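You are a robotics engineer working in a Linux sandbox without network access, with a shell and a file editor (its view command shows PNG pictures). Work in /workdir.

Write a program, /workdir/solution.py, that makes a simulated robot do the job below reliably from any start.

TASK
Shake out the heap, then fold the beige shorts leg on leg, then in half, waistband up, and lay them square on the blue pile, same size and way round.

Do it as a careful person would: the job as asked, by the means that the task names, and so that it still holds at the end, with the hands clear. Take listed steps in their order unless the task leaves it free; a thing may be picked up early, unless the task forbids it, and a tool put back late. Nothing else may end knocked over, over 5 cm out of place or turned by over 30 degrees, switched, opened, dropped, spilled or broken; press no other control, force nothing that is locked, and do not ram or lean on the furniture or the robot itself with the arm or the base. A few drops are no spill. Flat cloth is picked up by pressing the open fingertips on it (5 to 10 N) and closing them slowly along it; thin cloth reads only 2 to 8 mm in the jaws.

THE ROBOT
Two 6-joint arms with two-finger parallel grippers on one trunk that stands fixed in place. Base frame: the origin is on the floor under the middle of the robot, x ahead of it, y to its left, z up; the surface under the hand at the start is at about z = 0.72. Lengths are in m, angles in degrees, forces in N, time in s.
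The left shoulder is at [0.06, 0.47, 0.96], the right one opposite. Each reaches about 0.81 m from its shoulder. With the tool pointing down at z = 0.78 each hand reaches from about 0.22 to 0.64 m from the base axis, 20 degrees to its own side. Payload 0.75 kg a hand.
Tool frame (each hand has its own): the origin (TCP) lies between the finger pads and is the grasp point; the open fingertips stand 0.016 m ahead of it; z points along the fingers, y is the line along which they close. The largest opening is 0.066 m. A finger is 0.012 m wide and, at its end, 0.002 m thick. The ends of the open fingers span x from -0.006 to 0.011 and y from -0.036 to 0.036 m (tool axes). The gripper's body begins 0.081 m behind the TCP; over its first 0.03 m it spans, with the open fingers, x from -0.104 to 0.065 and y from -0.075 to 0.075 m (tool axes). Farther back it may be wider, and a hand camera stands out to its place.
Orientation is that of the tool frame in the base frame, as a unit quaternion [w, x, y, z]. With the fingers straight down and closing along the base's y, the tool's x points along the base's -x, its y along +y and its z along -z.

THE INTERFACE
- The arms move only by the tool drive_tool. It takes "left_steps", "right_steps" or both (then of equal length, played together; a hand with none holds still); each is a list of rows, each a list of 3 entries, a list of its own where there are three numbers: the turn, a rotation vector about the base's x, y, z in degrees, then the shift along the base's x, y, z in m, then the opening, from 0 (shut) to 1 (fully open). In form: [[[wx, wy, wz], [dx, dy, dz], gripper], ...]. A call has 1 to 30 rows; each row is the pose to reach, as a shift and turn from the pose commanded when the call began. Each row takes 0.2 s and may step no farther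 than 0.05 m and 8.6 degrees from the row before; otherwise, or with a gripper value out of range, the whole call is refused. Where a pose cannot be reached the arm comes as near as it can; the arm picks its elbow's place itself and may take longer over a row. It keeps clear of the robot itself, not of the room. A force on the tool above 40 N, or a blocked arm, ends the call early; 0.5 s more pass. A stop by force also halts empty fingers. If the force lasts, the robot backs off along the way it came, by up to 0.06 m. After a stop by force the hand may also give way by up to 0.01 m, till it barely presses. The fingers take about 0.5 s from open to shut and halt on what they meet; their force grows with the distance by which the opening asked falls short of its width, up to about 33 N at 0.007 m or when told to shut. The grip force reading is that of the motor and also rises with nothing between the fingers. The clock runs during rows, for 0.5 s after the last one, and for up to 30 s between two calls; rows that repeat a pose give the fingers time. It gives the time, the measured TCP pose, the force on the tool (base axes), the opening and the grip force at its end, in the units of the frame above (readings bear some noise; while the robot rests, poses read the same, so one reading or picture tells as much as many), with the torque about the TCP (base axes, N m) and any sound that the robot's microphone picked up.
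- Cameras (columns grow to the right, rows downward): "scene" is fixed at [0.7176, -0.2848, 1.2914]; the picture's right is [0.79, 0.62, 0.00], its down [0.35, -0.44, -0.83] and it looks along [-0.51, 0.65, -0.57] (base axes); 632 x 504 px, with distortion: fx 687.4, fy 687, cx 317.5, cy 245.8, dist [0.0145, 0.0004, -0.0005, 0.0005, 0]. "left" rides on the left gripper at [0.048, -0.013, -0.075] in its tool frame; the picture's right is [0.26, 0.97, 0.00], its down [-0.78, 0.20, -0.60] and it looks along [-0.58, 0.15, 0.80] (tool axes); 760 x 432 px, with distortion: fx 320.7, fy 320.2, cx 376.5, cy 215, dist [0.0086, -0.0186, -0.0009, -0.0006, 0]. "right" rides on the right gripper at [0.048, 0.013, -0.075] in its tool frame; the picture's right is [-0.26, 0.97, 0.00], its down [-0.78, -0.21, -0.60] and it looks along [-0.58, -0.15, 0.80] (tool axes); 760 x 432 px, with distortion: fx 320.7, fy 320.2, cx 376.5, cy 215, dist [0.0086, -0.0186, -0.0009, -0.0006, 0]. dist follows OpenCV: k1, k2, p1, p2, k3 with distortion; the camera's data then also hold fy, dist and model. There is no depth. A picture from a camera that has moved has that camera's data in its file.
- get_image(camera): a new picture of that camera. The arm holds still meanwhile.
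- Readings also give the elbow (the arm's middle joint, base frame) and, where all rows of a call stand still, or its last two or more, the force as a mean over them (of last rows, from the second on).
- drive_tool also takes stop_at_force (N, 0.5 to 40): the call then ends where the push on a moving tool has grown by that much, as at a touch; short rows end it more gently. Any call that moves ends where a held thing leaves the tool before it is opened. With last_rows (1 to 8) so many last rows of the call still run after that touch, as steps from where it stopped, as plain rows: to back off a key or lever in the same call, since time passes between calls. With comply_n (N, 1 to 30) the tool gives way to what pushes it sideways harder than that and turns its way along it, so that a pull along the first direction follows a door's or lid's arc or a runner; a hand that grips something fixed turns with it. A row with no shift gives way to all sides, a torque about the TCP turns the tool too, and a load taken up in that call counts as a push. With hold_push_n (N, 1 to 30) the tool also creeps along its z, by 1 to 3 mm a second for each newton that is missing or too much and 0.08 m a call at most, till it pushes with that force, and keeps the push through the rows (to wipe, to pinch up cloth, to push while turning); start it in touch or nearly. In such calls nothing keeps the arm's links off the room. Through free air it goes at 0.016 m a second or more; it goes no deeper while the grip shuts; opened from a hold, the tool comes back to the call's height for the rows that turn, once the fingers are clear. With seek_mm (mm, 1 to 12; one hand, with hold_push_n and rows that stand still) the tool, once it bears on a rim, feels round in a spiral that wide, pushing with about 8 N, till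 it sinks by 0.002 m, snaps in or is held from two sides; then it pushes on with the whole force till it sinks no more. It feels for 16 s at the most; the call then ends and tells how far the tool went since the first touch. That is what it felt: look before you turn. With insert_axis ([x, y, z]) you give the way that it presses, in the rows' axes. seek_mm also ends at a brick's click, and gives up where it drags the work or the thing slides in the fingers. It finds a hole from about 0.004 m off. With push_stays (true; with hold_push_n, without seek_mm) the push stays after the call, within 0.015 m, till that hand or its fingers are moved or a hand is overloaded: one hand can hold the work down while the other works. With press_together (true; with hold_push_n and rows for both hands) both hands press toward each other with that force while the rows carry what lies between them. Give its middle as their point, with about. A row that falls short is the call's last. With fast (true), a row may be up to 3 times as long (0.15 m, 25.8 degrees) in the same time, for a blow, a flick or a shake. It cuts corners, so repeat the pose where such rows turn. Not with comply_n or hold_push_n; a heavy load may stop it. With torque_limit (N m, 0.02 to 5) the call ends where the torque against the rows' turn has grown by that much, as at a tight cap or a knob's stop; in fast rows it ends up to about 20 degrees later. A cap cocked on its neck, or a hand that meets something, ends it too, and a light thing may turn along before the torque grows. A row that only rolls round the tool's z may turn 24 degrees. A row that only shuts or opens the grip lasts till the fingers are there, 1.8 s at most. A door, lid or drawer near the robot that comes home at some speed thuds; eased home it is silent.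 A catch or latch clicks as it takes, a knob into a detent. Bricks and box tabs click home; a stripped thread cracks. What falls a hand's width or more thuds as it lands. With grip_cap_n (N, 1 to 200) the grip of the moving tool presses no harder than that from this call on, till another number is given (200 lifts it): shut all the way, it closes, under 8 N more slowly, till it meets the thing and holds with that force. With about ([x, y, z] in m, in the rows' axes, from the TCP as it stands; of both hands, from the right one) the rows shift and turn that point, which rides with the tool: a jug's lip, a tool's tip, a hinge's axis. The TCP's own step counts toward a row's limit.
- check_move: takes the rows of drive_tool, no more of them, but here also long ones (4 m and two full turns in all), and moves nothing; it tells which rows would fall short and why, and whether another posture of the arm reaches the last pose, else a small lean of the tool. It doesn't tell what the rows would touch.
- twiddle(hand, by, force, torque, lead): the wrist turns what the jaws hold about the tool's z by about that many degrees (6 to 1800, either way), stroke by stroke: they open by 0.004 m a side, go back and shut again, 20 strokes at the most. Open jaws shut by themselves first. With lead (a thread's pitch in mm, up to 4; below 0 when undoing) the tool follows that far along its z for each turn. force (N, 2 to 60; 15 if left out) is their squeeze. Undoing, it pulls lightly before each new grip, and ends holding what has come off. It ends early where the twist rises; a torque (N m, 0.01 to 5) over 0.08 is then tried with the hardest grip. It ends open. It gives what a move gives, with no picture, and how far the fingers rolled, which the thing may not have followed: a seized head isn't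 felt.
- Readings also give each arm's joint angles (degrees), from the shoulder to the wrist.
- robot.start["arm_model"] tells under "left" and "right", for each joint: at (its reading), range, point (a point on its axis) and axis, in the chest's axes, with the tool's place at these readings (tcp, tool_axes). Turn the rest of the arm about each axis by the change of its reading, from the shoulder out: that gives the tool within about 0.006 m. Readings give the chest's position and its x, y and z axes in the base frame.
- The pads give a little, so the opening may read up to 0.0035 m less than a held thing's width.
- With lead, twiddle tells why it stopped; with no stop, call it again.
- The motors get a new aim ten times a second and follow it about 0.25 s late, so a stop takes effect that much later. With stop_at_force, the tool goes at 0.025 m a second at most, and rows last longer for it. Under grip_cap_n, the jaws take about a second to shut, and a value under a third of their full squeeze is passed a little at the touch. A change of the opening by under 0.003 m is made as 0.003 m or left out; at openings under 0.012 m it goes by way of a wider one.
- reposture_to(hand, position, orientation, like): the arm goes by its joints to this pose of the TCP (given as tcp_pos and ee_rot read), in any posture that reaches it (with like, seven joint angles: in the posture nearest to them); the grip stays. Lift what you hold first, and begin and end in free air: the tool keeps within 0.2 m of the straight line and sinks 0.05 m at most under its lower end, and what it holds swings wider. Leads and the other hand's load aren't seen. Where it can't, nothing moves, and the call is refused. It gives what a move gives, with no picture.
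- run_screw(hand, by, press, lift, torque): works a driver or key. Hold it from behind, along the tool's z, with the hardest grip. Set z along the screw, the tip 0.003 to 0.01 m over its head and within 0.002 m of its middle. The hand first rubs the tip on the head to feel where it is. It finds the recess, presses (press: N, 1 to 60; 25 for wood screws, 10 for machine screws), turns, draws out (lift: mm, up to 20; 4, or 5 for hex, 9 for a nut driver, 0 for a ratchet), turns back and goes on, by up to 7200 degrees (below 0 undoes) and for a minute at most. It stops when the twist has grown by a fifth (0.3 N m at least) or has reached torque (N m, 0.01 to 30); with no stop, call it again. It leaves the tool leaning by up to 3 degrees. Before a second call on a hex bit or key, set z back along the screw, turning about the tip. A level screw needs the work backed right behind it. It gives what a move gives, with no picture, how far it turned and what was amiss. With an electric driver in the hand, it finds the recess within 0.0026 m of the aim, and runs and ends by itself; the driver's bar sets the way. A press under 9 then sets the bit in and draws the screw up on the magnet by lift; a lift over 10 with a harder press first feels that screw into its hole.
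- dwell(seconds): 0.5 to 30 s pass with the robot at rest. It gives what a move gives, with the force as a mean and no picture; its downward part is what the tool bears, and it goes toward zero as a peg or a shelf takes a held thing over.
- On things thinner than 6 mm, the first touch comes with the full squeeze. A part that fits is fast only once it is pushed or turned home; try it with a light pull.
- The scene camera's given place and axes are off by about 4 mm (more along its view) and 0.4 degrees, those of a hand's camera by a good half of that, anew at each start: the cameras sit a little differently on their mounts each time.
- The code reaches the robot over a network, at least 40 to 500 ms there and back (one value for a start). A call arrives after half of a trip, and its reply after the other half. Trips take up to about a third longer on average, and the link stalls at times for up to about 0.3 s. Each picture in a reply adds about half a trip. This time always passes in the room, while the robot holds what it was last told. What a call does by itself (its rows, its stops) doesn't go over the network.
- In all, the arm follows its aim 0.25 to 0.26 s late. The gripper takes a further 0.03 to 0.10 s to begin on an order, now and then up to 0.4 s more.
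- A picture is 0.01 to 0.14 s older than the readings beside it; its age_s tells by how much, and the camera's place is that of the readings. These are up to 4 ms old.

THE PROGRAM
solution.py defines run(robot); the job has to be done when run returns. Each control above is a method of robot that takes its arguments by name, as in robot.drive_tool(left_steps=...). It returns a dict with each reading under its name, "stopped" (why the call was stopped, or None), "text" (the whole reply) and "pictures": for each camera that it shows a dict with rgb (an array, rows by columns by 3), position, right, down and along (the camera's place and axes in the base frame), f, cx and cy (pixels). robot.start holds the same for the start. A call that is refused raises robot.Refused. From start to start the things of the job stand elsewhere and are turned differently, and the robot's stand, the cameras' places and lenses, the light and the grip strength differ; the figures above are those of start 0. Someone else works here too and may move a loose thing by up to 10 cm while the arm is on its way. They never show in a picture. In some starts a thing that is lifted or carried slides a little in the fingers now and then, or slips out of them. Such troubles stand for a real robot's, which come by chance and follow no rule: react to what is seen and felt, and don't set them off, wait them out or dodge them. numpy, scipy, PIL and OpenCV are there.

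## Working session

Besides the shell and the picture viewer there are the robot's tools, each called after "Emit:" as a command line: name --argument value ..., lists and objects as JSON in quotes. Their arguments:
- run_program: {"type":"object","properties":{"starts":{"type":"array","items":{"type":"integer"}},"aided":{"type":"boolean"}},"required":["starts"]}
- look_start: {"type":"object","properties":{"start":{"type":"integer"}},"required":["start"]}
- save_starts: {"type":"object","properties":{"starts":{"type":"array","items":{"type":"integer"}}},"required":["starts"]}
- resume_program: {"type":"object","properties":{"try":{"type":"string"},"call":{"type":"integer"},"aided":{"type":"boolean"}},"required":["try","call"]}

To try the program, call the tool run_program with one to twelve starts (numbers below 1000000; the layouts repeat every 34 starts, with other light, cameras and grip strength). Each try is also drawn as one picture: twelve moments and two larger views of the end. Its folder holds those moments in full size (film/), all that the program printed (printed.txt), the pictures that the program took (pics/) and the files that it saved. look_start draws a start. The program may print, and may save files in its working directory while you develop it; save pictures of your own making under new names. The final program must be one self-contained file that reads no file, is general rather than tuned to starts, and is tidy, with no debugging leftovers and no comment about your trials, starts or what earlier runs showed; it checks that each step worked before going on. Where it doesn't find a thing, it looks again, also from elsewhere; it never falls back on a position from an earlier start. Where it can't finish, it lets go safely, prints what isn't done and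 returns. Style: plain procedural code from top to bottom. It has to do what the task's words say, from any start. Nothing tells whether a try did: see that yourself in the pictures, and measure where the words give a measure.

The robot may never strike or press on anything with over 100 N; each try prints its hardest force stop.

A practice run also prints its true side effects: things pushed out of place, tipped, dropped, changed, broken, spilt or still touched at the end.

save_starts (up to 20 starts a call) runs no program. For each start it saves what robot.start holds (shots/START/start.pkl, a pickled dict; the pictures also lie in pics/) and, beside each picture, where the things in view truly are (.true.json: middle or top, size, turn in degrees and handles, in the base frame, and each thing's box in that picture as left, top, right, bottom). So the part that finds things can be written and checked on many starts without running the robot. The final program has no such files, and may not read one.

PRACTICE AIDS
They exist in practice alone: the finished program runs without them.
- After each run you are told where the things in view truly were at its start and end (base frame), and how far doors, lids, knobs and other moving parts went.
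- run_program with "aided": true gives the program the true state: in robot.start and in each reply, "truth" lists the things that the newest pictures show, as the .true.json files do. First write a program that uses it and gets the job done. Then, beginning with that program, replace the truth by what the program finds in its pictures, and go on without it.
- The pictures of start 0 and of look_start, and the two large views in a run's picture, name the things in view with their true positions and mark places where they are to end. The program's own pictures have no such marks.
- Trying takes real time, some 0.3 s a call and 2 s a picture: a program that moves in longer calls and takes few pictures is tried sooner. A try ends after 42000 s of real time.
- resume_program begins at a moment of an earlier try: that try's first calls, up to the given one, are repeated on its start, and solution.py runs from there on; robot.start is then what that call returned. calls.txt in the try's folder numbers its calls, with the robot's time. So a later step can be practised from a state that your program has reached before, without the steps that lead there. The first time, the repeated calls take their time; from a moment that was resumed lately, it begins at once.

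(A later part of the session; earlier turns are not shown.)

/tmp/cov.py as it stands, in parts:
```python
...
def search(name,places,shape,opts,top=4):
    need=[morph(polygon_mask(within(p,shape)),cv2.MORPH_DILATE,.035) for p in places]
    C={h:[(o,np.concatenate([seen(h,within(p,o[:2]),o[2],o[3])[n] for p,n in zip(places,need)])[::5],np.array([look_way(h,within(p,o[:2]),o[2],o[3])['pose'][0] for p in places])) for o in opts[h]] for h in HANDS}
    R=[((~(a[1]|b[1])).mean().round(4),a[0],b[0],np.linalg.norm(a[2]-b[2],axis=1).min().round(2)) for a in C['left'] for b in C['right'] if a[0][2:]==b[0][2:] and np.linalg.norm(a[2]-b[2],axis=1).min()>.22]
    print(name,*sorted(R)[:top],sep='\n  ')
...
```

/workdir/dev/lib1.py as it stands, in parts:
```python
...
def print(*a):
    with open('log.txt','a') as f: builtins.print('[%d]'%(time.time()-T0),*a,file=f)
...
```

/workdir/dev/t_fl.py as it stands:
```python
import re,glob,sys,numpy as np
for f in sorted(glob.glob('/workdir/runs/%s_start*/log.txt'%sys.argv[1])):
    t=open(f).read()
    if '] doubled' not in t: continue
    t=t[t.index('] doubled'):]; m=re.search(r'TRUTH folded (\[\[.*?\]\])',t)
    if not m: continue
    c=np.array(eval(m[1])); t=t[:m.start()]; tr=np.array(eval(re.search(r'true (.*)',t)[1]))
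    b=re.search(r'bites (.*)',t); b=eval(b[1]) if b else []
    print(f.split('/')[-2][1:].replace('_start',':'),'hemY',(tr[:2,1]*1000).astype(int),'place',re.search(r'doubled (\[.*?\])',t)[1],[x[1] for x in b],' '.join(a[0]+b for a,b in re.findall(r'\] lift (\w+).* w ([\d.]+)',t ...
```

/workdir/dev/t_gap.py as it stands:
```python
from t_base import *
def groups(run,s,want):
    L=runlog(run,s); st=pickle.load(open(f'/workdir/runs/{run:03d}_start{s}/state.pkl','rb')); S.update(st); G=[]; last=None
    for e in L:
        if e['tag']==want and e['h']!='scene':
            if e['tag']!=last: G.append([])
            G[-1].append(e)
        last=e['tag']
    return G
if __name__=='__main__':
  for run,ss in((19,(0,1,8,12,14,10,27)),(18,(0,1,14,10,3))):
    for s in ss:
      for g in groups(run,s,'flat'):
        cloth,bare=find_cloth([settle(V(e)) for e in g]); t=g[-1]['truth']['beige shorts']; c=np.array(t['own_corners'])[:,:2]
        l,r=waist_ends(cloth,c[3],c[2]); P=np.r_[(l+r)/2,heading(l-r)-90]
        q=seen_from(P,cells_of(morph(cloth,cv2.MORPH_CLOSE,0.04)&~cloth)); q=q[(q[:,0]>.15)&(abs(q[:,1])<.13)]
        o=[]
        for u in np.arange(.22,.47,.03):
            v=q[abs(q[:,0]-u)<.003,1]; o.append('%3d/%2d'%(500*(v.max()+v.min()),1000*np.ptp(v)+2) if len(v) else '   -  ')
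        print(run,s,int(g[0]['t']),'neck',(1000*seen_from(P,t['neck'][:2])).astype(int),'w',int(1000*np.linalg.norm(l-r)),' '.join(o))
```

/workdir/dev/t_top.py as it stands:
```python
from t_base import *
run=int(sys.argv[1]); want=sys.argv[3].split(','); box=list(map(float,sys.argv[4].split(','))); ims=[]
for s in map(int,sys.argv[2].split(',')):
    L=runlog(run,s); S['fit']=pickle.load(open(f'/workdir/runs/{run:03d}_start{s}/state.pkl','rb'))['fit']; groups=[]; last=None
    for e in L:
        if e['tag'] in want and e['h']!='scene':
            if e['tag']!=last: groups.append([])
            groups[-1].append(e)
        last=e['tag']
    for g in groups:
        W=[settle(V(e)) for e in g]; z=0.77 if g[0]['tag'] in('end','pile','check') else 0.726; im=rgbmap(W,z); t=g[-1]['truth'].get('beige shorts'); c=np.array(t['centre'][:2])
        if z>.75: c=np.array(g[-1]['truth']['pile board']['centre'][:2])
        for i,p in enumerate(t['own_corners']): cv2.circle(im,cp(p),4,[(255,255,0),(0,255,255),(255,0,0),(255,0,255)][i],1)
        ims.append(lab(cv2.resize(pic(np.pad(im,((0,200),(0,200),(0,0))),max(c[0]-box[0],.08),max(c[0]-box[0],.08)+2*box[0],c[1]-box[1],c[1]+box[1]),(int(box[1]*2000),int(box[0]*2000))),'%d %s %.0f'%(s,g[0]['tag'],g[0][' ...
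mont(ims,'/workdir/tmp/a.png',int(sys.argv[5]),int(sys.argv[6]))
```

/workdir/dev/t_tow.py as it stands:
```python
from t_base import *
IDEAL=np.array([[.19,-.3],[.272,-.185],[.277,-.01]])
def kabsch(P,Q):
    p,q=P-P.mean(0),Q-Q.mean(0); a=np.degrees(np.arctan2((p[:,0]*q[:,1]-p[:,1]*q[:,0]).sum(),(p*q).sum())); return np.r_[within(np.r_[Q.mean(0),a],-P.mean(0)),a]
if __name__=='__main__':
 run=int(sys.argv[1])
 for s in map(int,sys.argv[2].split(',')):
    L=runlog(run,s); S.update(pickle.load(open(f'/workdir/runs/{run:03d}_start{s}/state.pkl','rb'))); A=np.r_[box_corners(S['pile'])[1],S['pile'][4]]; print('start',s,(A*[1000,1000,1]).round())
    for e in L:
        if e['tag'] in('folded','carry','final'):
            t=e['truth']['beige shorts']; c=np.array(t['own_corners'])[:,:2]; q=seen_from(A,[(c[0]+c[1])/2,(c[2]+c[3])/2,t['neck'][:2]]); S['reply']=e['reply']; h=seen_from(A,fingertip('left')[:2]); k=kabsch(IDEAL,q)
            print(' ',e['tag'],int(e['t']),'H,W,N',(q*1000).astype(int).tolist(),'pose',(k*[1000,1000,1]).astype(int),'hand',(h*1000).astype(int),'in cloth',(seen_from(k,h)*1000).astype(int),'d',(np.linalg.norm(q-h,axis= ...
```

Emit:
run_program --starts '[179,181,185,188,189,193,194,195,198,200,202,203]' --aided true

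```text
start 179: the program crashed; ended at 61 s after 37 calls; force stops 0; side effects: none; picture: runs/027_start179/film.png
truly, at the start (base frame, m): beige shorts middle [0.449, -0.019, 0.753], its own corners (two of the hem, then the upper outer ends) [[0.403, -0.009, 0.721], [0.412, -0.139, 0.721], [0.517, -0.137, 0.726], [0.542, 0.011, 0.722]], the middle of its top edge [0.469, -0.095, 0.721], 18% lying open
truly, at the end (base frame, m): beige shorts middle [0.469, -0.018, 0.748], its own corners (two of the hem, then the upper outer ends) [[0.409, -0.004, 0.721], [0.439, -0.15, 0.721], [0.542, -0.147, 0.726], [0.56, 0.006, 0.723]], the middle of its top edge [0.487, -0.102, 0.722], 19% lying open
Traceback (most recent call last):
  File "solution.py", line 1544, in run
    try: _run(robot)
         ~~~~^^^^^^^
  File "solution.py", line 1491, in run
    undone = do_job()
  File "solution.py", line 1477, in do_job
    undone = [fold_and_stack()]
              ~~~~~~~~~~~~~~^^
  File "solution.py", line 1454, in fold_and_stack
    flat = shake_out()
  File "solution.py", line 1170, in shake_out
    if not (take_first_corner() and take_second_corner()):
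            ~~~~~~~~~~~~~~~~~^^
  File "solution.py", line 1083, in take_first_corner
    dev_corner(corners, (2, 3))  # DEV
    ~~~~~~~~~~^^^^^^^^^^^^^^^^^
  File "solution.py", line 1528, in dev_corner
    for c in (corners if every is None else every)[:6]: note('   corner','*' if miss(c)<.033 else ' ',c['point'],round(c['angle']),'round',round(roundness(c),1),'runs',np.array(c['runs']),'span',0. if held is None else float(np.linalg.norm(at(c['point'],TABLE)-held)))
                                                                                                                       ~^^^^^^^^^
KeyError: 'angle'

start 181: the program ran to its end; ended at 285 s after 145 calls; force stops 0; side effects: none; picture: runs/027_start181/film.png
truly, at the start (base frame, m): beige shorts middle [0.449, 0.131, 0.753], its own corners (two of the hem, then the upper outer ends) [[0.403, 0.141, 0.721], [0.412, 0.011, 0.721], [0.517, 0.013, 0.726], [0.542, 0.161, 0.722]], the middle of its top edge [0.469, 0.055, 0.721], 18% lying open; folded blue shorts middle [0.388, 0.517, 0.752], turned -90.0 degrees; folded blue shorts middle [0.394, 0.523, 0.736], turned -93.0 degrees; pile board middle [0.392, 0.523, 0.724], turned -91.0 degrees
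truly, at the end (base frame, m): beige shorts middle [0.367, 0.538, 0.77], its own corners (two of the hem, then the upper outer ends) [[0.364, 0.354, 0.742], [0.428, 0.364, 0.767], [0.525, 0.503, 0.775], [0.505, 0.491, 0.786]], the middle of its top edge [0.517, 0.667, 0.789], 33% lying open; folded blue shorts middle [0.388, 0.518, 0.752], turned -90.0 degrees; folded blue shorts middle [0.393, 0.524, 0.736], turned -93.0 degrees; pile board middle [0.392, 0.523, 0.724], turned -91.0 degrees

start 185: the program crashed; ended at 185 s after 98 calls; force stops 0; side effects: none; picture: runs/027_start185/film.png
truly, at the start (base frame, m): beige shorts middle [0.461, 0.089, 0.753], its own corners (two of the hem, then the upper outer ends) [[0.507, 0.079, 0.721], [0.498, 0.209, 0.721], [0.393, 0.207, 0.726], [0.368, 0.059, 0.722]], the middle of its top edge [0.441, 0.165, 0.721], 18% lying open; folded blue shorts middle [0.458, 0.563, 0.752], turned -69.0 degrees; folded blue shorts middle [0.461, 0.571, 0.736], turned -72.0 degrees; pile board middle [0.46, 0.57, 0.724], turned -70.0 degrees; work basket middle [0.56, -0.239, 0.765], turned 9.0 degrees
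truly, at the end (base frame, m): beige shorts middle [0.449, 0.061, 0.727], its own corners (two of the hem, then the upper outer ends) [[0.284, 0.277, 0.734], [0.251, 0.264, 0.729], [0.437, -0.175, 0.737], [0.449, -0.174, 0.75]], the middle of its top edge [0.617, -0.143, 0.724], 49% lying open
Traceback (most recent call last):
  File "solution.py", line 1544, in run
    try: _run(robot)
         ~~~~^^^^^^^
  File "solution.py", line 1491, in run
    undone = do_job()
  File "solution.py", line 1477, in do_job
    undone = [fold_and_stack()]
              ~~~~~~~~~~~~~~^^
  File "solution.py", line 1454, in fold_and_stack
    flat = shake_out()
  File "solution.py", line 1170, in shake_out
    if not (take_first_corner() and take_second_corner()):
            ~~~~~~~~~~~~~~~~~^^
  File "solution.py", line 1083, in take_first_corner
    dev_corner(corners, (2, 3))  # DEV
    ~~~~~~~~~~^^^^^^^^^^^^^^^^^
  File "solution.py", line 1528, in dev_corner
    for c in (corners if every is None else every)[:6]: note('   corner','*' if miss(c)<.033 else ' ',c['point'],round(c['angle']),'round',round(roundness(c),1),'runs',np.array(c['runs']),'span',0. if held is None else float(np.linalg.norm(at(c['point'],TABLE)-held)))
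                                                                                                                       ~^^^^^^^^^
KeyError: 'angle'

start 188: the program ran to its end; ended at 309 s after 149 calls; force stops 4, the hardest at 58 N; side effects: none; picture: runs/027_start188/film.png
truly, at the start (base frame, m): beige shorts middle [0.461, 0.039, 0.753], its own corners (two of the hem, then the upper outer ends) [[0.507, 0.029, 0.721], [0.498, 0.159, 0.721], [0.393, 0.157, 0.726], [0.368, 0.009, 0.722]], the middle of its top edge [0.441, 0.115, 0.721], 18% lying open; work basket middle [0.591, -0.278, 0.765], turned 28.0 degrees; folded blue shorts middle [0.462, 0.507, 0.752], turned -84.0 degrees
truly, at the end (base frame, m): beige shorts middle [0.424, 0.537, 0.77], its own corners (two of the hem, then the upper outer ends) [[0.48, 0.353, 0.77], [0.509, 0.375, 0.772], [0.572, 0.506, 0.778], [0.549, 0.505, 0.794]], the middle of its top edge [0.547, 0.672, 0.789], 31% lying open
dev stop

start 189: the program ran to its end; ended at 254 s after 145 calls; force stops 0; side effects: none; picture: runs/027_start189/film.png
truly, at the start (base frame, m): beige shorts middle [0.449, 0.131, 0.753], its own corners (two of the hem, then the upper outer ends) [[0.403, 0.141, 0.721], [0.412, 0.011, 0.721], [0.517, 0.013, 0.726], [0.542, 0.161, 0.722]], the middle of its top edge [0.469, 0.055, 0.721], 18% lying open; work basket middle [0.641, -0.252, 0.765], turned 10.0 degrees; folded blue shorts middle [0.441, 0.588, 0.752], turned -103.0 degrees
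truly, at the end (base frame, m): beige shorts middle [0.428, 0.621, 0.771], its own corners (two of the hem, then the upper outer ends) [[0.398, 0.433, 0.763], [0.474, 0.464, 0.772], [0.551, 0.537, 0.774], [0.566, 0.55, 0.788]], the middle of its top edge [0.609, 0.696, 0.766], 32% lying open; folded blue shorts middle [0.441, 0.588, 0.752], turned -103.0 degrees; folded blue shorts middle [0.448, 0.593, 0.736], turned -106.0 degrees; pile board middle [0.446, 0.592, 0.724], turned -104.0 degrees

start 193: the program ran to its end; ended at 242 s after 139 calls; force stops 1, the hardest at 40 N; side effects: none; picture: runs/027_start193/film.png
truly, at the start (base frame, m): beige shorts middle [0.461, 0.089, 0.753], its own corners (two of the hem, then the upper outer ends) [[0.507, 0.079, 0.721], [0.498, 0.209, 0.721], [0.393, 0.207, 0.726], [0.368, 0.059, 0.722]], the middle of its top edge [0.441, 0.165, 0.721], 18% lying open; folded blue shorts middle [0.461, 0.523, 0.752], turned -77.0 degrees; folded blue shorts middle [0.465, 0.53, 0.736], turned -79.0 degrees; pile board middle [0.464, 0.529, 0.724], turned -78.0 degrees
truly, at the end (base frame, m): beige shorts middle [0.445, 0.539, 0.77], its own corners (two of the hem, then the upper outer ends) [[0.528, 0.386, 0.762], [0.553, 0.382, 0.766], [0.601, 0.522, 0.775], [0.577, 0.536, 0.802]], the middle of its top edge [0.561, 0.691, 0.763], 31% lying open; folded blue shorts middle [0.461, 0.523, 0.752], turned -77.0 degrees; folded blue shorts middle [0.465, 0.53, 0.736], turned -79.0 degrees; pile board middle [0.464, 0.529, 0.724], turned -78.0 degrees

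start 194: the program ran to its end; ended at 308 s after 146 calls; force stops 0; side effects: shorts is still touched; picture: runs/027_start194/film.png
truly, at the start (base frame, m): beige shorts middle [0.499, 0.081, 0.753], its own corners (two of the hem, then the upper outer ends) [[0.453, 0.091, 0.721], [0.462, -0.039, 0.721], [0.567, -0.037, 0.726], [0.592, 0.111, 0.722]], the middle of its top edge [0.519, 0.005, 0.721], 18% lying open; folded blue shorts middle [0.476, 0.476, 0.752], turned -88.0 degrees; pile board middle [0.48, 0.482, 0.724], turned -89.0 degrees; folded blue shorts middle [0.482, 0.483, 0.736], turned -90.0 degrees
truly, at the end (base frame, m): beige shorts middle [0.443, 0.198, 0.749], its own corners (two of the hem, then the upper outer ends) [[0.219, 0.333, 0.719], [0.429, 0.317, 0.749], [0.579, 0.268, 0.784], [0.569, 0.091, 0.751]], the middle of its top edge [0.567, 0.274, 0.809], 31% lying open; folded blue shorts middle [0.476, 0.476, 0.752], turned -88.0 degrees; pile board middle [0.48, 0.482, 0.724], turned -89.0 degrees; folded blue shorts middle [0.482, 0.483, 0.736], turned -90.0 degrees
dev stop

start 195: the program ran to its end; ended at 260 s after 138 calls; force stops 0; side effects: none; picture: runs/027_start195/film.png
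truly, at the start (base frame, m): beige shorts middle [0.461, 0.089, 0.753], its own corners (two of the hem, then the upper outer ends) [[0.507, 0.079, 0.721], [0.498, 0.209, 0.721], [0.393, 0.207, 0.726], [0.368, 0.059, 0.722]], the middle of its top edge [0.441, 0.165, 0.721], 18% lying open; folded blue shorts middle [0.391, 0.566, 0.752], turned -82.0 degrees; pile board middle [0.394, 0.572, 0.724], turned -83.0 degrees; folded blue shorts middle [0.396, 0.573, 0.736], turned -85.0 degrees
truly, at the end (base frame, m): beige shorts middle [0.376, 0.575, 0.771], its own corners (two of the hem, then the upper outer ends) [[0.453, 0.424, 0.77], [0.482, 0.435, 0.772], [0.53, 0.54, 0.775], [0.517, 0.547, 0.794]], the middle of its top edge [0.508, 0.717, 0.767], 30% lying open; folded blue shorts middle [0.391, 0.567, 0.752], turned -82.0 degrees; pile board middle [0.394, 0.572, 0.724], turned -83.0 degrees

start 198: the program ran to its end; ended at 321 s after 169 calls; force stops 0; side effects: none; picture: runs/027_start198/film.png
truly, at the start (base frame, m): beige shorts middle [0.449, 0.081, 0.753], its own corners (two of the hem, then the upper outer ends) [[0.403, 0.091, 0.721], [0.412, -0.039, 0.721], [0.517, -0.037, 0.726], [0.542, 0.111, 0.722]], the middle of its top edge [0.469, 0.005, 0.721], 18% lying open; folded blue shorts middle [0.43, 0.508, 0.752], turned -79.0 degrees; folded blue shorts middle [0.434, 0.516, 0.736], turned -82.0 degrees; pile board middle [0.433, 0.514, 0.724], turned -80.0 degrees; work basket middle [0.613, -0.261, 0.765], turned 26.0 degrees
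truly, at the end (base frame, m): beige shorts middle [0.408, 0.53, 0.77], its own corners (two of the hem, then the upper outer ends) [[0.476, 0.357, 0.765], [0.503, 0.372, 0.772], [0.565, 0.519, 0.778], [0.545, 0.525, 0.788]], the middle of its top edge [0.526, 0.698, 0.768], 32% lying open; folded blue shorts middle [0.429, 0.509, 0.752], turned -79.0 degrees; folded blue shorts middle [0.434, 0.516, 0.736], turned -82.0 degrees; pile board middle [0.433, 0.515, 0.724], turned -80.0 degrees

start 200: the program ran to its end; ended at 323 s after 180 calls; force stops 5, the hardest at 60 N; side effects: none; picture: runs/027_start200/film.png
truly, at the start (base frame, m): beige shorts middle [0.449, 0.081, 0.753], its own corners (two of the hem, then the upper outer ends) [[0.403, 0.091, 0.721], [0.412, -0.039, 0.721], [0.517, -0.037, 0.726], [0.542, 0.111, 0.722]], the middle of its top edge [0.469, 0.005, 0.721], 18% lying open; folded blue shorts middle [0.386, 0.464, 0.752], turned -100.0 degrees; folded blue shorts middle [0.393, 0.469, 0.736], turned -103.0 degrees; pile board middle [0.391, 0.469, 0.724], turned -101.0 degrees; work basket middle [0.616, -0.278, 0.765], turned 15.0 degrees
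truly, at the end (base frame, m): beige shorts middle [0.363, 0.5, 0.771], its own corners (two of the hem, then the upper outer ends) [[0.352, 0.311, 0.764], [0.385, 0.306, 0.77], [0.496, 0.433, 0.775], [0.483, 0.431, 0.784]], the middle of its top edge [0.536, 0.599, 0.766], 32% lying open
dev stop

start 202: the program crashed; ended at 243 s after 120 calls; force stops 0; side effects: none; picture: runs/027_start202/film.png
truly, at the start (base frame, m): beige shorts middle [0.461, 0.039, 0.753], its own corners (two of the hem, then the upper outer ends) [[0.507, 0.029, 0.721], [0.498, 0.159, 0.721], [0.393, 0.157, 0.726], [0.368, 0.009, 0.722]], the middle of its top edge [0.441, 0.115, 0.721], 18% lying open; folded blue shorts middle [0.401, 0.529, 0.752], turned -91.0 degrees
truly, at the end (base frame, m): beige shorts middle [0.448, 0.169, 0.734], its own corners (two of the hem, then the upper outer ends) [[0.379, 0.016, 0.722], [0.455, 0.026, 0.724], [0.554, 0.08, 0.725], [0.541, 0.046, 0.733]], the middle of its top edge [0.641, 0.196, 0.745], 31% lying open
Traceback (most recent call last):
  File "solution.py", line 1544, in run
    try: _run(robot)
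         ~~~~^^^^^^^
  File "solution.py", line 1491, in run
    undone = do_job()
  File "solution.py", line 1477, in do_job
    undone = [fold_and_stack()]
              ~~~~~~~~~~~~~~^^
  File "solution.py", line 1454, in fold_and_stack
    flat = shake_out()
  File "solution.py", line 1170, in shake_out
    if not (take_first_corner() and take_second_corner()):
            ~~~~~~~~~~~~~~~~~^^
  File "solution.py", line 1083, in take_first_corner
    dev_corner(corners, (2, 3))  # DEV
    ~~~~~~~~~~^^^^^^^^^^^^^^^^^
  File "solution.py", line 1528, in dev_corner
    for c in (corners if every is None else every)[:6]: note('   corner','*' if miss(c)<.033 else ' ',c['point'],round(c['angle']),'round',round(roundness(c),1),'runs',np.array(c['runs']),'span',0. if held is None else float(np.linalg.norm(at(c['point'],TABLE)-held)))
                                                                                                                       ~^^^^^^^^^
KeyError: 'angle'

start 203: the program crashed; ended at 234 s after 124 calls; force stops 1, the hardest at 40 N; side effects: none; picture: runs/027_start203/film.png
truly, at the start (base frame, m): beige shorts middle [0.449, 0.181, 0.753], its own corners (two of the hem, then the upper outer ends) [[0.403, 0.191, 0.721], [0.412, 0.062, 0.721], [0.517, 0.063, 0.726], [0.542, 0.211, 0.722]], the middle of its top edge [0.469, 0.105, 0.721], 18% lying open; folded blue shorts middle [0.429, 0.571, 0.752], turned -82.0 degrees; folded blue shorts middle [0.434, 0.578, 0.736], turned -85.0 degrees; pile board middle [0.432, 0.577, 0.724], turned -83.0 degrees
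truly, at the end (base frame, m): beige shorts middle [0.494, 0.086, 0.746], its own corners (two of the hem, then the upper outer ends) [[0.432, 0.011, 0.729], [0.483, 0.088, 0.721], [0.475, 0.009, 0.74], [0.469, 0.043, 0.748]], the middle of its top edge [0.322, 0.033, 0.725], 20% lying open
Traceback (most recent call last):
  File "solution.py", line 1544, in run
    try: _run(robot)
         ~~~~^^^^^^^
  File "solution.py", line 1491, in run
    undone = do_job()
  File "solution.py", line 1477, in do_job
    undone = [fold_and_stack()]
              ~~~~~~~~~~~~~~^^
  File "solution.py", line 1454, in fold_and_stack
    flat = shake_out()
  File "solution.py", line 1170, in shake_out
    if not (take_first_corner() and take_second_corner()):
            ~~~~~~~~~~~~~~~~~^^
  File "solution.py", line 1083, in take_first_corner
    dev_corner(corners, (2, 3))  # DEV
    ~~~~~~~~~~^^^^^^^^^^^^^^^^^
  File "solution.py", line 1528, in dev_corner
    for c in (corners if every is None else every)[:6]: note('   corner','*' if miss(c)<.033 else ' ',c['point'],round(c['angle']),'round',round(roundness(c),1),'runs',np.array(c['runs']),'span',0. if held is None else float(np.linalg.norm(at(c['point'],TABLE)-held)))
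                                                                                                                       ~^^^^^^^^^
KeyError: 'angle'
```

```bash
cd /workdir/dev; for f in a_arm b_see c_find d_job; do cp $f.py ${f}_027.py; done; sed -i "s/round(c\['angle'\]),'round',round(roundness(c),1),'runs',np.array(c\['runs'\])/*(('tip',) if 'angle' not in c else (round(c['angle']),'round',round(roundness(c),1)))/" devlib.py; python3 t_size.py 27 181,188,189,193,195,198,200 4 470; python3 t_fl.py 027 | cut -c1-200; cd ..; for f in runs/027_start*/log.txt; do echo $(basename $(dirname $f)) $(grep -E "\] (flat|misfit|folded|stacked)" $f | sed -E 's/.*\] flat .*\] ([0-9.]+ [0-9.]+)/F \1/; s/.*misfit/D/; s/.*\] folded.*\] /H /; s/.*stacked (\[[^]]*\] [0-9.]*).*/S \1/'); done; grep -h STOPPED runs/027_start*/log.txt | cut -c1-200
```

```text
181 F [294. 327.] true [284. 178. 307. 213.] fill 0.96 0.90 | E out n,r,f,l [26,-9,-12,-11] true [4,3,-7,-4]
188 F [284. 314.] true [266. 199. 282. 229.] fill 0.96 0.93 | E out n,r,f,l [39,-9,-27,0] true [34,-17,-35,15] | E out n,r,f,l [-14,-11,-25,-11] true [32,-21,-30,16]
189 F [286. 310.] true [291. 183. 270. 237.] fill 0.94 0.97 | E out n,r,f,l [18,-8,-7,-7] true [12,-35,-1,14]
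193 F [290. 332.] true [261. 194. 328. 234.] fill 0.97 0.91 | E out n,r,f,l [-11,-10,-11,-9] true [-8,12,-5,-7]
195 F [296. 298.] true [255. 199. 278. 251.] fill 0.96 0.90 | E out n,r,f,l [3,-5,-12,-3] true [-8,-16,-4,-22]
198 F [289. 333.] true [275. 178. 339. 234.] fill 0.97 0.94 | E out n,r,f,l [9,-8,-11,-11] true [-3,-1,-9,9]
200 F [283. 320.] true [266. 201. 314. 220.] fill 0.95 0.96 | E out n,r,f,l [51,49,-12,-11] true [26,1,-14,6] | E out n,r,f,l [51,-9,-15,-6] true [26,-1,-16,11]
27:181 hemY [287 264] place [0.579, 0.107, 96.68] [(-25, 12), (17, 32)] l3.8 r6.0 l5.5 -> hems apart 66 waist 25
27:188 hemY [260 265] place [0.584, 0.105, 104.108] [(-10, 20), (24, 40)] l4.2 r6.9 l9.0 -> hems apart 33 waist 20
27:189 hemY [279 232] place [0.583, 0.109, 102.175] [(-12, 16), (12, 32)] l6.2 r4.6 r6.2 -> hems apart 48 waist 28
27:193 hemY [263 289] place [0.569, 0.109, 104.807] [(-1, 16), (25, 36)] l6.7 r7.2 -> hems apart 42 waist 24
27:195 hemY [258 262] place [0.571, 0.12, 100.0] [(-14, 12), (20, 36)] l5.9 r7.4 -> hems apart 49 waist 8
27:198 hemY [261 282] place [0.571, 0.104, 104.812] [(-1, 16), (25, 40)] l7.3 r7.6 -> hems apart 35 waist 14
27:200 hemY [281 288] place [0.58, 0.098, 101.894] [(-12, 16), (12, 36)] l3.2 r7.6 l5.8 -> hems apart 46 waist 12
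27:202 hemY [271 166] place [0.58, 0.107, 102.999] [(-11, 16), (23, 40)] l6.6 r3.9 r6.0 -> hems apart 76 waist 35
027_start179
027_start181 F 0.364 0.952 F 0.383 0.964 D 0.014 H 0.024 S [-0.007, -0.003, -1.607] 0.011
027_start185 F 0.366 0.954 F 0.382 0.974 D 0.105
027_start188 F 0.37 0.95 F 0.374 0.972 D 0.017 H 0.017 S [-0.026, -0.001, -2.398] 0.032
027_start189 F 0.371 0.953 F 0.38 0.97 D 0.019 H 0.028 S [-0.008, 0.005, -4.168] 0.021
027_start193 F 0.358 0.863 F 0.375 0.947 D 0.014 H 0.021 S [0.003, -0.006, 0.013] 0.007
027_start194 F 0.364 0.922 F 0.378 0.911 F 0.375 0.924 D 0.012
027_start195 F 0.376 0.973 F 0.379 0.977 D 0.011 H 0.02 S [-0.001, -0.003, 0.211] 0.004
027_start198 F 0.358 0.91 F 0.376 0.917 F 0.379 0.918 F 0.375 0.927 D 0.015 H 0.02 S [-0.003, -0.001, 2.33] 0.009
027_start200 F 0.372 0.921 F 0.381 0.919 F 0.383 0.916 F 0.384 0.928 D 0.011 H 0.014 S [-0.019, 0.006, -4.145] 0.031
027_start202 F 0.367 0.935 F 0.379 0.96 D 0.011 H 0.038
027_start203 F 0.383 0.928 F 0.371 0.934 F 0.383 0.947
[2846|197.4] STOPPED stopped in row 4 (left hand): the held thing left the tool; the commanded pose is now the measured one  [5, 6]
[3073|212.8] STOPPED stopped in row 5 (right hand): the held thing left the tool; the commanded pose is now the measured one  [5, 6]
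[3134|214.7] STOPPED stopped in row 5 (left hand): the held thing left the tool; the commanded pose is now the measured one  [5, 6]
[5240|288.9] STOPPED stopped in row 2 (left hand): the force on the tool passed its limit at 58 N (the readings are from after the stop); the commanded pose is now the measured one  [1, 2]
[5280|290.2] STOPPED stopped in row 1 (left hand): the force on the tool passed its limit at 48 N (the readings are from after the stop); the commanded pose is now the measured one  [1]
[5325|291.6] STOPPED stopped in row 1 (left hand): the force on the tool passed its limit at 50 N (the readings are from after the stop); the commanded pose is now the measured one  [1]
[5372|293.3] STOPPED stopped in row 3 (left hand): the force on the tool passed its limit at 53 N (the readings are from after the stop); the commanded pose is now the measured one  [3]
[796|67.4] STOPPED stopped in row 1 (right hand): the held thing left the tool; the commanded pose is now the measured one  [5, 6]
[722|65.9] STOPPED stopped in row 5 (right hand): the force on the tool passed its limit at 40 N (the readings are from after the stop); the commanded pose is now the measured one  [3]
[826|70.3] STOPPED stopped in row 5 (right hand): the held thing left the tool; the commanded pose is now the measured one  [5, 6]
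[3862|248.0] STOPPED stopped in row 9 (right hand): the held thing left the tool; the commanded pose is now the measured one  [4, 7, 8, 9]
[2783|190.6] STOPPED stopped in row 5 (right hand): the held thing left the tool; the commanded pose is now the measured one  [5, 6]
[1847|132.8] STOPPED stopped in row 6 (left hand): the force on the tool passed its limit at 40 N (the readings are from after the stop); the commanded pose is now the measured one  [3]
[5482|305.2] STOPPED stopped in row 2 (left hand): the force on the tool passed its limit at 55 N (the readings are from after the stop); the commanded pose is now the measured one  [1, 2]
[5507|306.3] STOPPED stopped in row 1 (left hand): the force on the tool passed its limit at 50 N (the readings are from after the stop); the commanded pose is now the measured one  [1]
[5532|307.4] STOPPED stopped in row 1 (left hand): the force on the tool passed its limit at 50 N (the readings are from after the stop); the commanded pose is now the measured one  [1]
[5558|308.5] STOPPED stopped in row 3 (left hand): the force on the tool passed its limit at 60 N (the readings are from after the stop); the commanded pose is now the measured one  [3]
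[1774|130.8] STOPPED stopped in row 6 (left hand): the force on the tool passed its limit at 40 N (the readings are from after the stop); the commanded pose is now the measured one  [3]
[2776|182.0] STOPPED stopped in row 8 (left hand): the held thing left the tool; the commanded pose is now the measured one  [5, 9, 11, 13]
```

View /workdir/tmp/a.png

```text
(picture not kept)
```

```bash
cd /workdir; for s in 188 200 189 181 195; do echo == $s; grep -E "\] (survey|pile|folded|towed|stacked)" runs/027_start$s/log.txt | cut -d' ' -f2- | cut -c1-170; done
```

```text
== 188
survey 0.186 [0.585, -0.286, 0.299, 0.222, 27.699] [0.462, 0.508, 0.272, 0.309, 4.436] [-0.1, -0.0, -0.1, -1.0, -0.7, -3.1] [0.1, 0.0, 0.4, -1.9, -0.0, 1.6]
pile [0.002, 0.0, 0.0] 0.995
folded [0.455, 0.149, -43.0] grip [-0.092, 0.111] 0.017
towed 0.0 aim [0.588, 0.435, -59.199] hand [0.586, 0.432, 0.797] seen [0.522, 0.312, -65.199] grip [-0.083, 0.108]
towed 0.001 aim [0.55, 0.526, -40.623] hand [0.553, 0.519, 0.787] seen [0.539, 0.381, -44.623] grip [-0.088, 0.108]
towed 0.001 aim [0.495, 0.577, -24.179] hand [0.495, 0.576, 0.79] seen [0.526, 0.439, -26.179] grip [-0.089, 0.109]
towed 0.003 aim [0.438, 0.604, -10.066] hand [0.442, 0.604, 0.794] seen [0.5, 0.477, -15.066] grip [-0.089, 0.108]
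towed 0.011 aim [0.391, 0.614, -1.353] hand [0.391, 0.617, 0.796] seen [0.475, 0.496, -5.353] grip [-0.095, 0.112]
towed 0.019 aim [0.358, 0.62, 3.038] hand [0.357, 0.619, 0.796] seen [0.46, 0.509, 4.038] grip [-0.095, 0.117]
stacked [-0.026, -0.001, -2.398] 0.032 [0.461, 0.508, 0.752]
== 200
survey 0.184 [0.614, -0.282, 0.293, 0.222, 14.349] [0.386, 0.468, 0.276, 0.312, -11.31] [0.2, 0.1, -0.5, -0.6, 0.2, 2.1] [1.5, 0.0, -0.1, -4.7, 0.1, 1.2]
pile [0.002, -0.002, 0.0] 0.993
folded [0.446, 0.108, -15.0] grip [-0.086, 0.099] 0.014
towed 0.0 aim [0.438, 0.377, -35.378] hand [0.434, 0.373, 0.795] seen [0.416, 0.246, -48.378] grip [-0.083, 0.098]
towed 0.001 aim [0.448, 0.461, -43.65] hand [0.449, 0.46, 0.799] seen [0.424, 0.33, -49.65] grip [-0.082, 0.103]
towed 0.001 aim [0.425, 0.527, -36.026] hand [0.426, 0.526, 0.796] seen [0.424, 0.391, -40.026] grip [-0.085, 0.105]
towed 0.004 aim [0.386, 0.568, -26.064] hand [0.388, 0.568, 0.797] seen [0.408, 0.435, -31.064] grip [-0.086, 0.104]
towed 0.014 aim [0.344, 0.59, -17.738] hand [0.344, 0.59, 0.798] seen [0.393, 0.459, -18.738] grip [-0.088, 0.108]
towed 0.017 aim [0.321, 0.6, -12.455] hand [0.321, 0.6, 0.799] seen [0.383, 0.473, -14.455] grip [-0.091, 0.108]
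stacked [-0.019, 0.006, -4.145] 0.031 [0.386, 0.465, 0.752]
== 189
survey 0.182 [0.634, -0.249, 0.3, 0.224, 9.462] [0.438, 0.59, 0.275, 0.312, -14.167] [0.7, -0.2, 0.3, -1.5, 0.6, -1.8] [0.1, -0.6, 0.7, 0.6, 0.4, 0.6]
pile [0.004, 0.002, -1.0] 0.975
folded [0.451, 0.193, -40.0] grip [-0.1, 0.108] 0.028
towed 0.0 aim [0.507, 0.502, -48.99] hand [0.509, 0.495, 0.802] seen [0.461, 0.362, -59.99] grip [-0.091, 0.107]
towed 0.0 aim [0.504, 0.589, -46.319] hand [0.507, 0.586, 0.802] seen [0.483, 0.443, -50.319] grip [-0.095, 0.11]
towed 0.001 aim [0.471, 0.652, -34.747] hand [0.471, 0.649, 0.793] seen [0.476, 0.501, -39.747] grip [-0.099, 0.11]
towed 0.003 aim [0.44, 0.701, -29.343] hand [0.44, 0.702, 0.793] seen [0.463, 0.559, -32.343] grip [-0.096, 0.109]
towed 0.011 aim [0.398, 0.723, -20.126] hand [0.399, 0.725, 0.794] seen [0.447, 0.581, -24.126] grip [-0.102, 0.112]
towed 0.019 aim [0.37, 0.736, -16.335] hand [0.37, 0.737, 0.796] seen [0.438, 0.598, -16.335] grip [-0.105, 0.115]
stacked [-0.008, 0.005, -4.168] 0.021 [0.441, 0.588, 0.752]
== 181
survey 0.191 [0.655, -0.244, 0.301, 0.228, 6.34] [0.392, 0.517, 0.27, 0.307, -1.888] [0.1, -0.4, 0.1, -1.1, -1.5, 0.6] [0.0, -0.2, 0.4, -0.2, -0.7, 0.6]
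pile [0.002, 0.002, 0.0] 0.989
folded [0.462, 0.164, -18.0] grip [-0.082, 0.092] 0.024
towed 0.0 aim [0.475, 0.43, -38.841] hand [0.474, 0.427, 0.801] seen [0.45, 0.314, -48.841] grip [-0.07, 0.093]
towed 0.001 aim [0.46, 0.513, -35.145] hand [0.458, 0.51, 0.794] seen [0.46, 0.387, -37.145] grip [-0.076, 0.097]
towed 0.001 aim [0.419, 0.568, -22.685] hand [0.423, 0.568, 0.795] seen [0.453, 0.449, -25.685] grip [-0.079, 0.094]
towed 0.001 aim [0.375, 0.597, -11.652] hand [0.375, 0.596, 0.797] seen [0.431, 0.489, -12.652] grip [-0.078, 0.092]
towed 0.003 aim [0.339, 0.611, -3.068] hand [0.338, 0.611, 0.798] seen [0.413, 0.507, -5.068] grip [-0.084, 0.098]
towed 0.007 aim [0.318, 0.626, -1.495] hand [0.319, 0.625, 0.798] seen [0.397, 0.52, -1.495] grip [-0.08, 0.103]
stacked [-0.007, -0.003, -1.607] 0.011 [0.388, 0.518, 0.752]
== 195
survey 0.184 [0.643, -0.231, 0.309, 0.223, 22.249] [0.384, 0.571, 0.276, 0.312, 4.441] [0.1, 0.1, -0.5, 0.1, 1.3, 0.8] [-0.2, -0.4, 0.5, 0.8, -0.7, -0.8]
pile [0.002, -0.002, 0.0] 0.975
folded [0.476, 0.177, -34.0] grip [-0.111, 0.102] 0.02
towed 0.0 aim [0.513, 0.504, -50.138] hand [0.513, 0.498, 0.811] seen [0.484, 0.358, -59.138] grip [-0.106, 0.097]
towed 0.0 aim [0.475, 0.597, -40.336] hand [0.475, 0.595, 0.803] seen [0.496, 0.445, -38.336] grip [-0.109, 0.104]
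towed 0.0 aim [0.399, 0.633, -17.057] hand [0.398, 0.632, 0.806] seen [0.471, 0.498, -19.057] grip [-0.112, 0.103]
towed 0.001 aim [0.337, 0.652, -4.9] hand [0.341, 0.651, 0.809] seen [0.44, 0.54, -6.9] grip [-0.111, 0.098]
towed 0.002 aim [0.294, 0.656, 3.56] hand [0.296, 0.657, 0.812] seen [0.412, 0.556, -0.44] grip [-0.116, 0.1]
towed 0.009 aim [0.267, 0.662, 4.652] hand [0.266, 0.664, 0.813] seen [0.384, 0.566, 1.652] grip [-0.114, 0.102]
stacked [-0.001, -0.003, 0.211] 0.004 [0.391, 0.566, 0.752]
```

```bash
cd /workdir; for s in 185 203 194 202; do echo == $s; grep -v "TRUTH\|corner\|\] low\|\] press\|track" runs/027_start$s/log.txt | tail -n 19 | sed 's/^\[[0-9]*|/[/; s/ err .* Fz/ Fz/' | cut -c1-190; done
```

```text
== 185
[136.7] shut right [0.333, 0.038, 0.737] Fz 5.5 w 7.8 g 20.2
[138.4] lift right [0.328, 0.029, 0.759] Fz -7.2 w 6.9 g 16.9
[140.4] pull right [0.198, 0.013, 0.849] Fz -4.4 w 6.9 g 17.1
[142.1] inseams [0.607, 0.044] 0.132 [0.614, 0.045] [0.567, 0.039] 0.0 hem [-0.021, -0.029]
[152.6] shut left [0.557, 0.037, 0.743] Fz 2.5 w 3.6 g 33.1
[154.3] lift left [0.551, 0.043, 0.761] Fz -10.5 w 3.9 g 14.0
[160.0] shake left [0.3, 0.216, 1.177] Fz -13.6 w 3.9 g 13.9
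[160.0] shake right [0.385, -0.175, 1.177] Fz -13.9 w 5.4 g 11.9
[160.0] hung left [0.3, 0.216, 1.177] Fz -13.6 w 3.9 g 13.9
[160.0] hung right [0.385, -0.175, 1.177] Fz -13.9 w 5.4 g 11.9
[160.0] span 0.416 0.399
[164.3] laid left [0.486, 0.259, 0.753] Fz 2.9 w 3.9 g 13.8
[164.3] laid right [0.569, -0.131, 0.754] Fz 3.5 w 5.4 g 12.5
[164.3] place [0.57, 0.12, 103.0]
[171.0] pile [0.004, 0.002, 0.0] 0.993
[175.0] along [0.003, -0.001, 0.0]
[175.0] doubled [0.568, 0.111, 100.343] [[-0.017, -0.0], [0.017, 0.338]] true [[0.215, 0.25], [0.208, 0.285], [-0.258, 0.181], [-0.259, 0.169], [-0.258, -0.002]]
[175.0] misfit 0.105
[175.0] bites [([0.544, 0.089], (-6, 12)), ([0.278, 0.075], (10, 12))]
== 203
[135.3] shut right [0.323, -0.1, 0.74] Fz 3.7 w 8.5 g 31.0
[137.0] lift left [0.291, 0.225, 0.778] Fz -8.1 w 3.7 g 15.5
[137.0] lift right [0.321, -0.104, 0.771] Fz -8.7 w 9.9 g 15.0
[142.4] shake left [0.286, 0.248, 1.314] Fz -9.8 w 3.7 g 15.6
[142.4] shake right [0.314, -0.11, 1.309] Fz -15.7 w 9.5 g 14.6
[142.4] fling [0.31, 0.07, 5.0] 0.31
[151.8] flat [0.265, 0.259] [0.31, -0.121] 0.383 0.947
[151.8] centre [0.285, 0.069] 0.47
[162.6] shut right [0.319, 0.08, 0.739] Fz 3.8 w 6.8 g 21.8
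[164.2] lift right [0.316, 0.074, 0.761] Fz -8.1 w 6.5 g 21.2
[166.0] pull right [0.195, 0.059, 0.844] Fz -4.0 w 6.5 g 21.4
[167.7] inseams [0.611, 0.125] 0.132 [0.612, 0.125] [0.576, 0.121] 0.0 hem [-0.007, 0.017]
[177.4] shut left [0.571, 0.123, 0.742] Fz 6.4 w 7.8 g 28.9
[179.2] lift left [0.563, 0.128, 0.761] Fz -8.7 w 10.5 g 15.9
[182.0] STOPPED stopped in row 8 (left hand): the held thing left the tool; the commanded pose is now the measured one  [5, 9, 11, 13]
[192.9] shake right [0.422, 0.069, 1.32] Fz -18.7 w 5.4 g 13.4
[204.4] VISION WRONG [0.332, 0.039]
[214.1] shut left [0.347, 0.054, 0.741] Fz 4.4 w 4.4 g 25.1
[215.8] lift left [0.343, 0.063, 0.767] Fz -8.5 w 4.4 g 15.4
== 194
[208.8] span 0.414 0.387
[213.9] laid left [0.513, 0.242, 0.756] Fz 2.9 w 3.9 g 14.7
[213.9] laid right [0.572, -0.141, 0.754] Fz 4.6 w 5.3 g 14.4
[213.9] place [0.59, 0.1, 100.0]
[220.5] pile [0.004, 0.0, -1.0] 0.993
[225.1] along [0.008, 0.01, 0.0]
[225.1] doubled [0.581, 0.095, 100.0] [[-0.017, -0.0], [0.017, 0.268]] true [[0.223, 0.263], [0.199, 0.284], [-0.269, 0.171], [-0.254, 0.196], [-0.263, 0.007]]
[225.1] misfit 0.012
[225.1] bites [([0.544, 0.071], (-30, 16)), ([0.359, 0.073], (10, 36))]
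[241.8] shut left [0.546, 0.068, 0.744] Fz 5.5 w 6.6 g 17.5
[241.8] shut right [0.358, 0.071, 0.741] Fz 1.1 w 10.4 g 31.1
[243.8] lift left [0.538, 0.073, 0.763] Fz -8.5 w 5.6 g 14.5
[243.8] lift right [0.352, 0.067, 0.762] Fz -9.8 w 11.8 g 14.3
[248.0] STOPPED stopped in row 9 (right hand): the held thing left the tool; the commanded pose is now the measured one  [4, 7, 8, 9]
[255.8] shake left [0.43, 0.046, 1.332] Fz -19.3 w 5.3 g 13.3
[268.8] VISION WRONG [0.6, 0.139]
[280.6] shut left [0.577, 0.124, 0.741] Fz 4.7 w 2.9 g 33.3
[282.5] lift left [0.57, 0.13, 0.76] Fz -8.4 w 3.1 g 13.7
[288.5] shake left [0.434, 0.105, 1.407] Fz -19.2 w 2.9 g 13.6
== 202
[182.2] along [0.02, 0.011, 0.0]
[182.2] doubled [0.58, 0.107, 102.999] [[-0.017, -0.002], [0.017, 0.27]] true [[0.206, 0.271], [0.195, 0.166], [-0.228, 0.124], [-0.26, 0.183], [-0.263, 0.018]]
[182.2] misfit 0.011
[182.2] bites [([0.555, 0.084], (-11, 16)), ([0.358, 0.073], (23, 40))]
[197.3] shut left [0.549, 0.082, 0.742] Fz 3.7 w 7.2 g 20.0
[197.3] shut right [0.349, 0.07, 0.741] Fz 3.1 w 3.6 g 32.4
[199.1] lift left [0.543, 0.087, 0.762] Fz -8.4 w 6.6 g 17.8
[199.1] lift right [0.345, 0.065, 0.765] Fz -10.2 w 3.9 g 14.3
[212.0] shut right [0.36, 0.075, 0.742] Fz 5.2 w 6.3 g 17.1
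[213.7] lift right [0.359, 0.066, 0.763] Fz -10.2 w 6.0 g 17.1
[218.9] shake left [0.595, 0.19, 1.168] Fz -11.4 w 6.6 g 17.5
[218.9] shake right [0.496, 0.022, 1.154] Fz -8.8 w 6.0 g 13.4
[218.9] hung left [0.595, 0.19, 1.168] Fz -11.4 w 6.6 g 17.5
[218.9] hung right [0.496, 0.022, 1.154] Fz -8.8 w 6.0 g 13.4
[218.9] span 0.192 0.186
[223.4] over left [0.423, 0.286, 0.753] Fz -5.4 w 6.6 g 17.1
[223.4] over right [0.331, 0.119, 0.756] Fz 6.5 w 6.0 g 13.0
[223.4] place [0.445, 0.325, -30.0]
[229.0] folded [0.448, 0.146, -34.0] grip [-0.096, 0.105] 0.038
```

```bash
cd /workdir/dev; cat > t_rel.py <<'EOF'
import re,glob,sys,numpy as np
for f in sorted(glob.glob('/workdir/runs/%s_start*/log.txt'%sys.argv[1])):
    t=open(f).read()
    if '] stacked' not in t: continue
    i=t.index('] stacked'); st=np.array(eval(re.search(r'stacked (\[.*?\])',t[i:])[1])); t=t[:i]
    pile=np.array(eval(re.search(r'survey [\d.]+ (?:None|\[.*?\]) (\[.*?\])',t)[1]))[[0,1,4]]
    for m in re.findall(r'\] pile (\[.*?\])',t): pile+=eval(m)
    tw=re.findall(r'towed .* hand (\[.*?\]) seen (\[.*?\]) grip (\[.*?\])',t); h,s,g=[np.array(eval(x)) for x in tw[-1]]
    w=re.findall(r'over left .* w ([\d.]+)',t)[-1]; b=re.findall(r'bites (.*)',t); b=eval(b[-1])[0][1] if b else None
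    k=[1000,1000,1]
    print(f.split('/')[-2][1:].replace('_start',':'),'hand',h,'grip',g,'w',w,b,'before',((s-pile)*k).round(),'change',((st-(s-pile))*k).round(),'end',(st*k).round())
EOF
python3 t_rel.py '02[3567]'; python3 t_top.py 27 185,202,194,189 doubled 0.24,0.3 4 470
```

```text
Traceback (most recent call last):
  File "/workdir/dev/t_rel.py", line 7, in <module>
    for m in re.findall(r'\] pile (\[.*?\])',t): pile+=eval(m)
                                                 ^^^^^^^^^^^^^
ValueError: operands could not be broadcast together with shapes (3,) (5,) (3,) 
```

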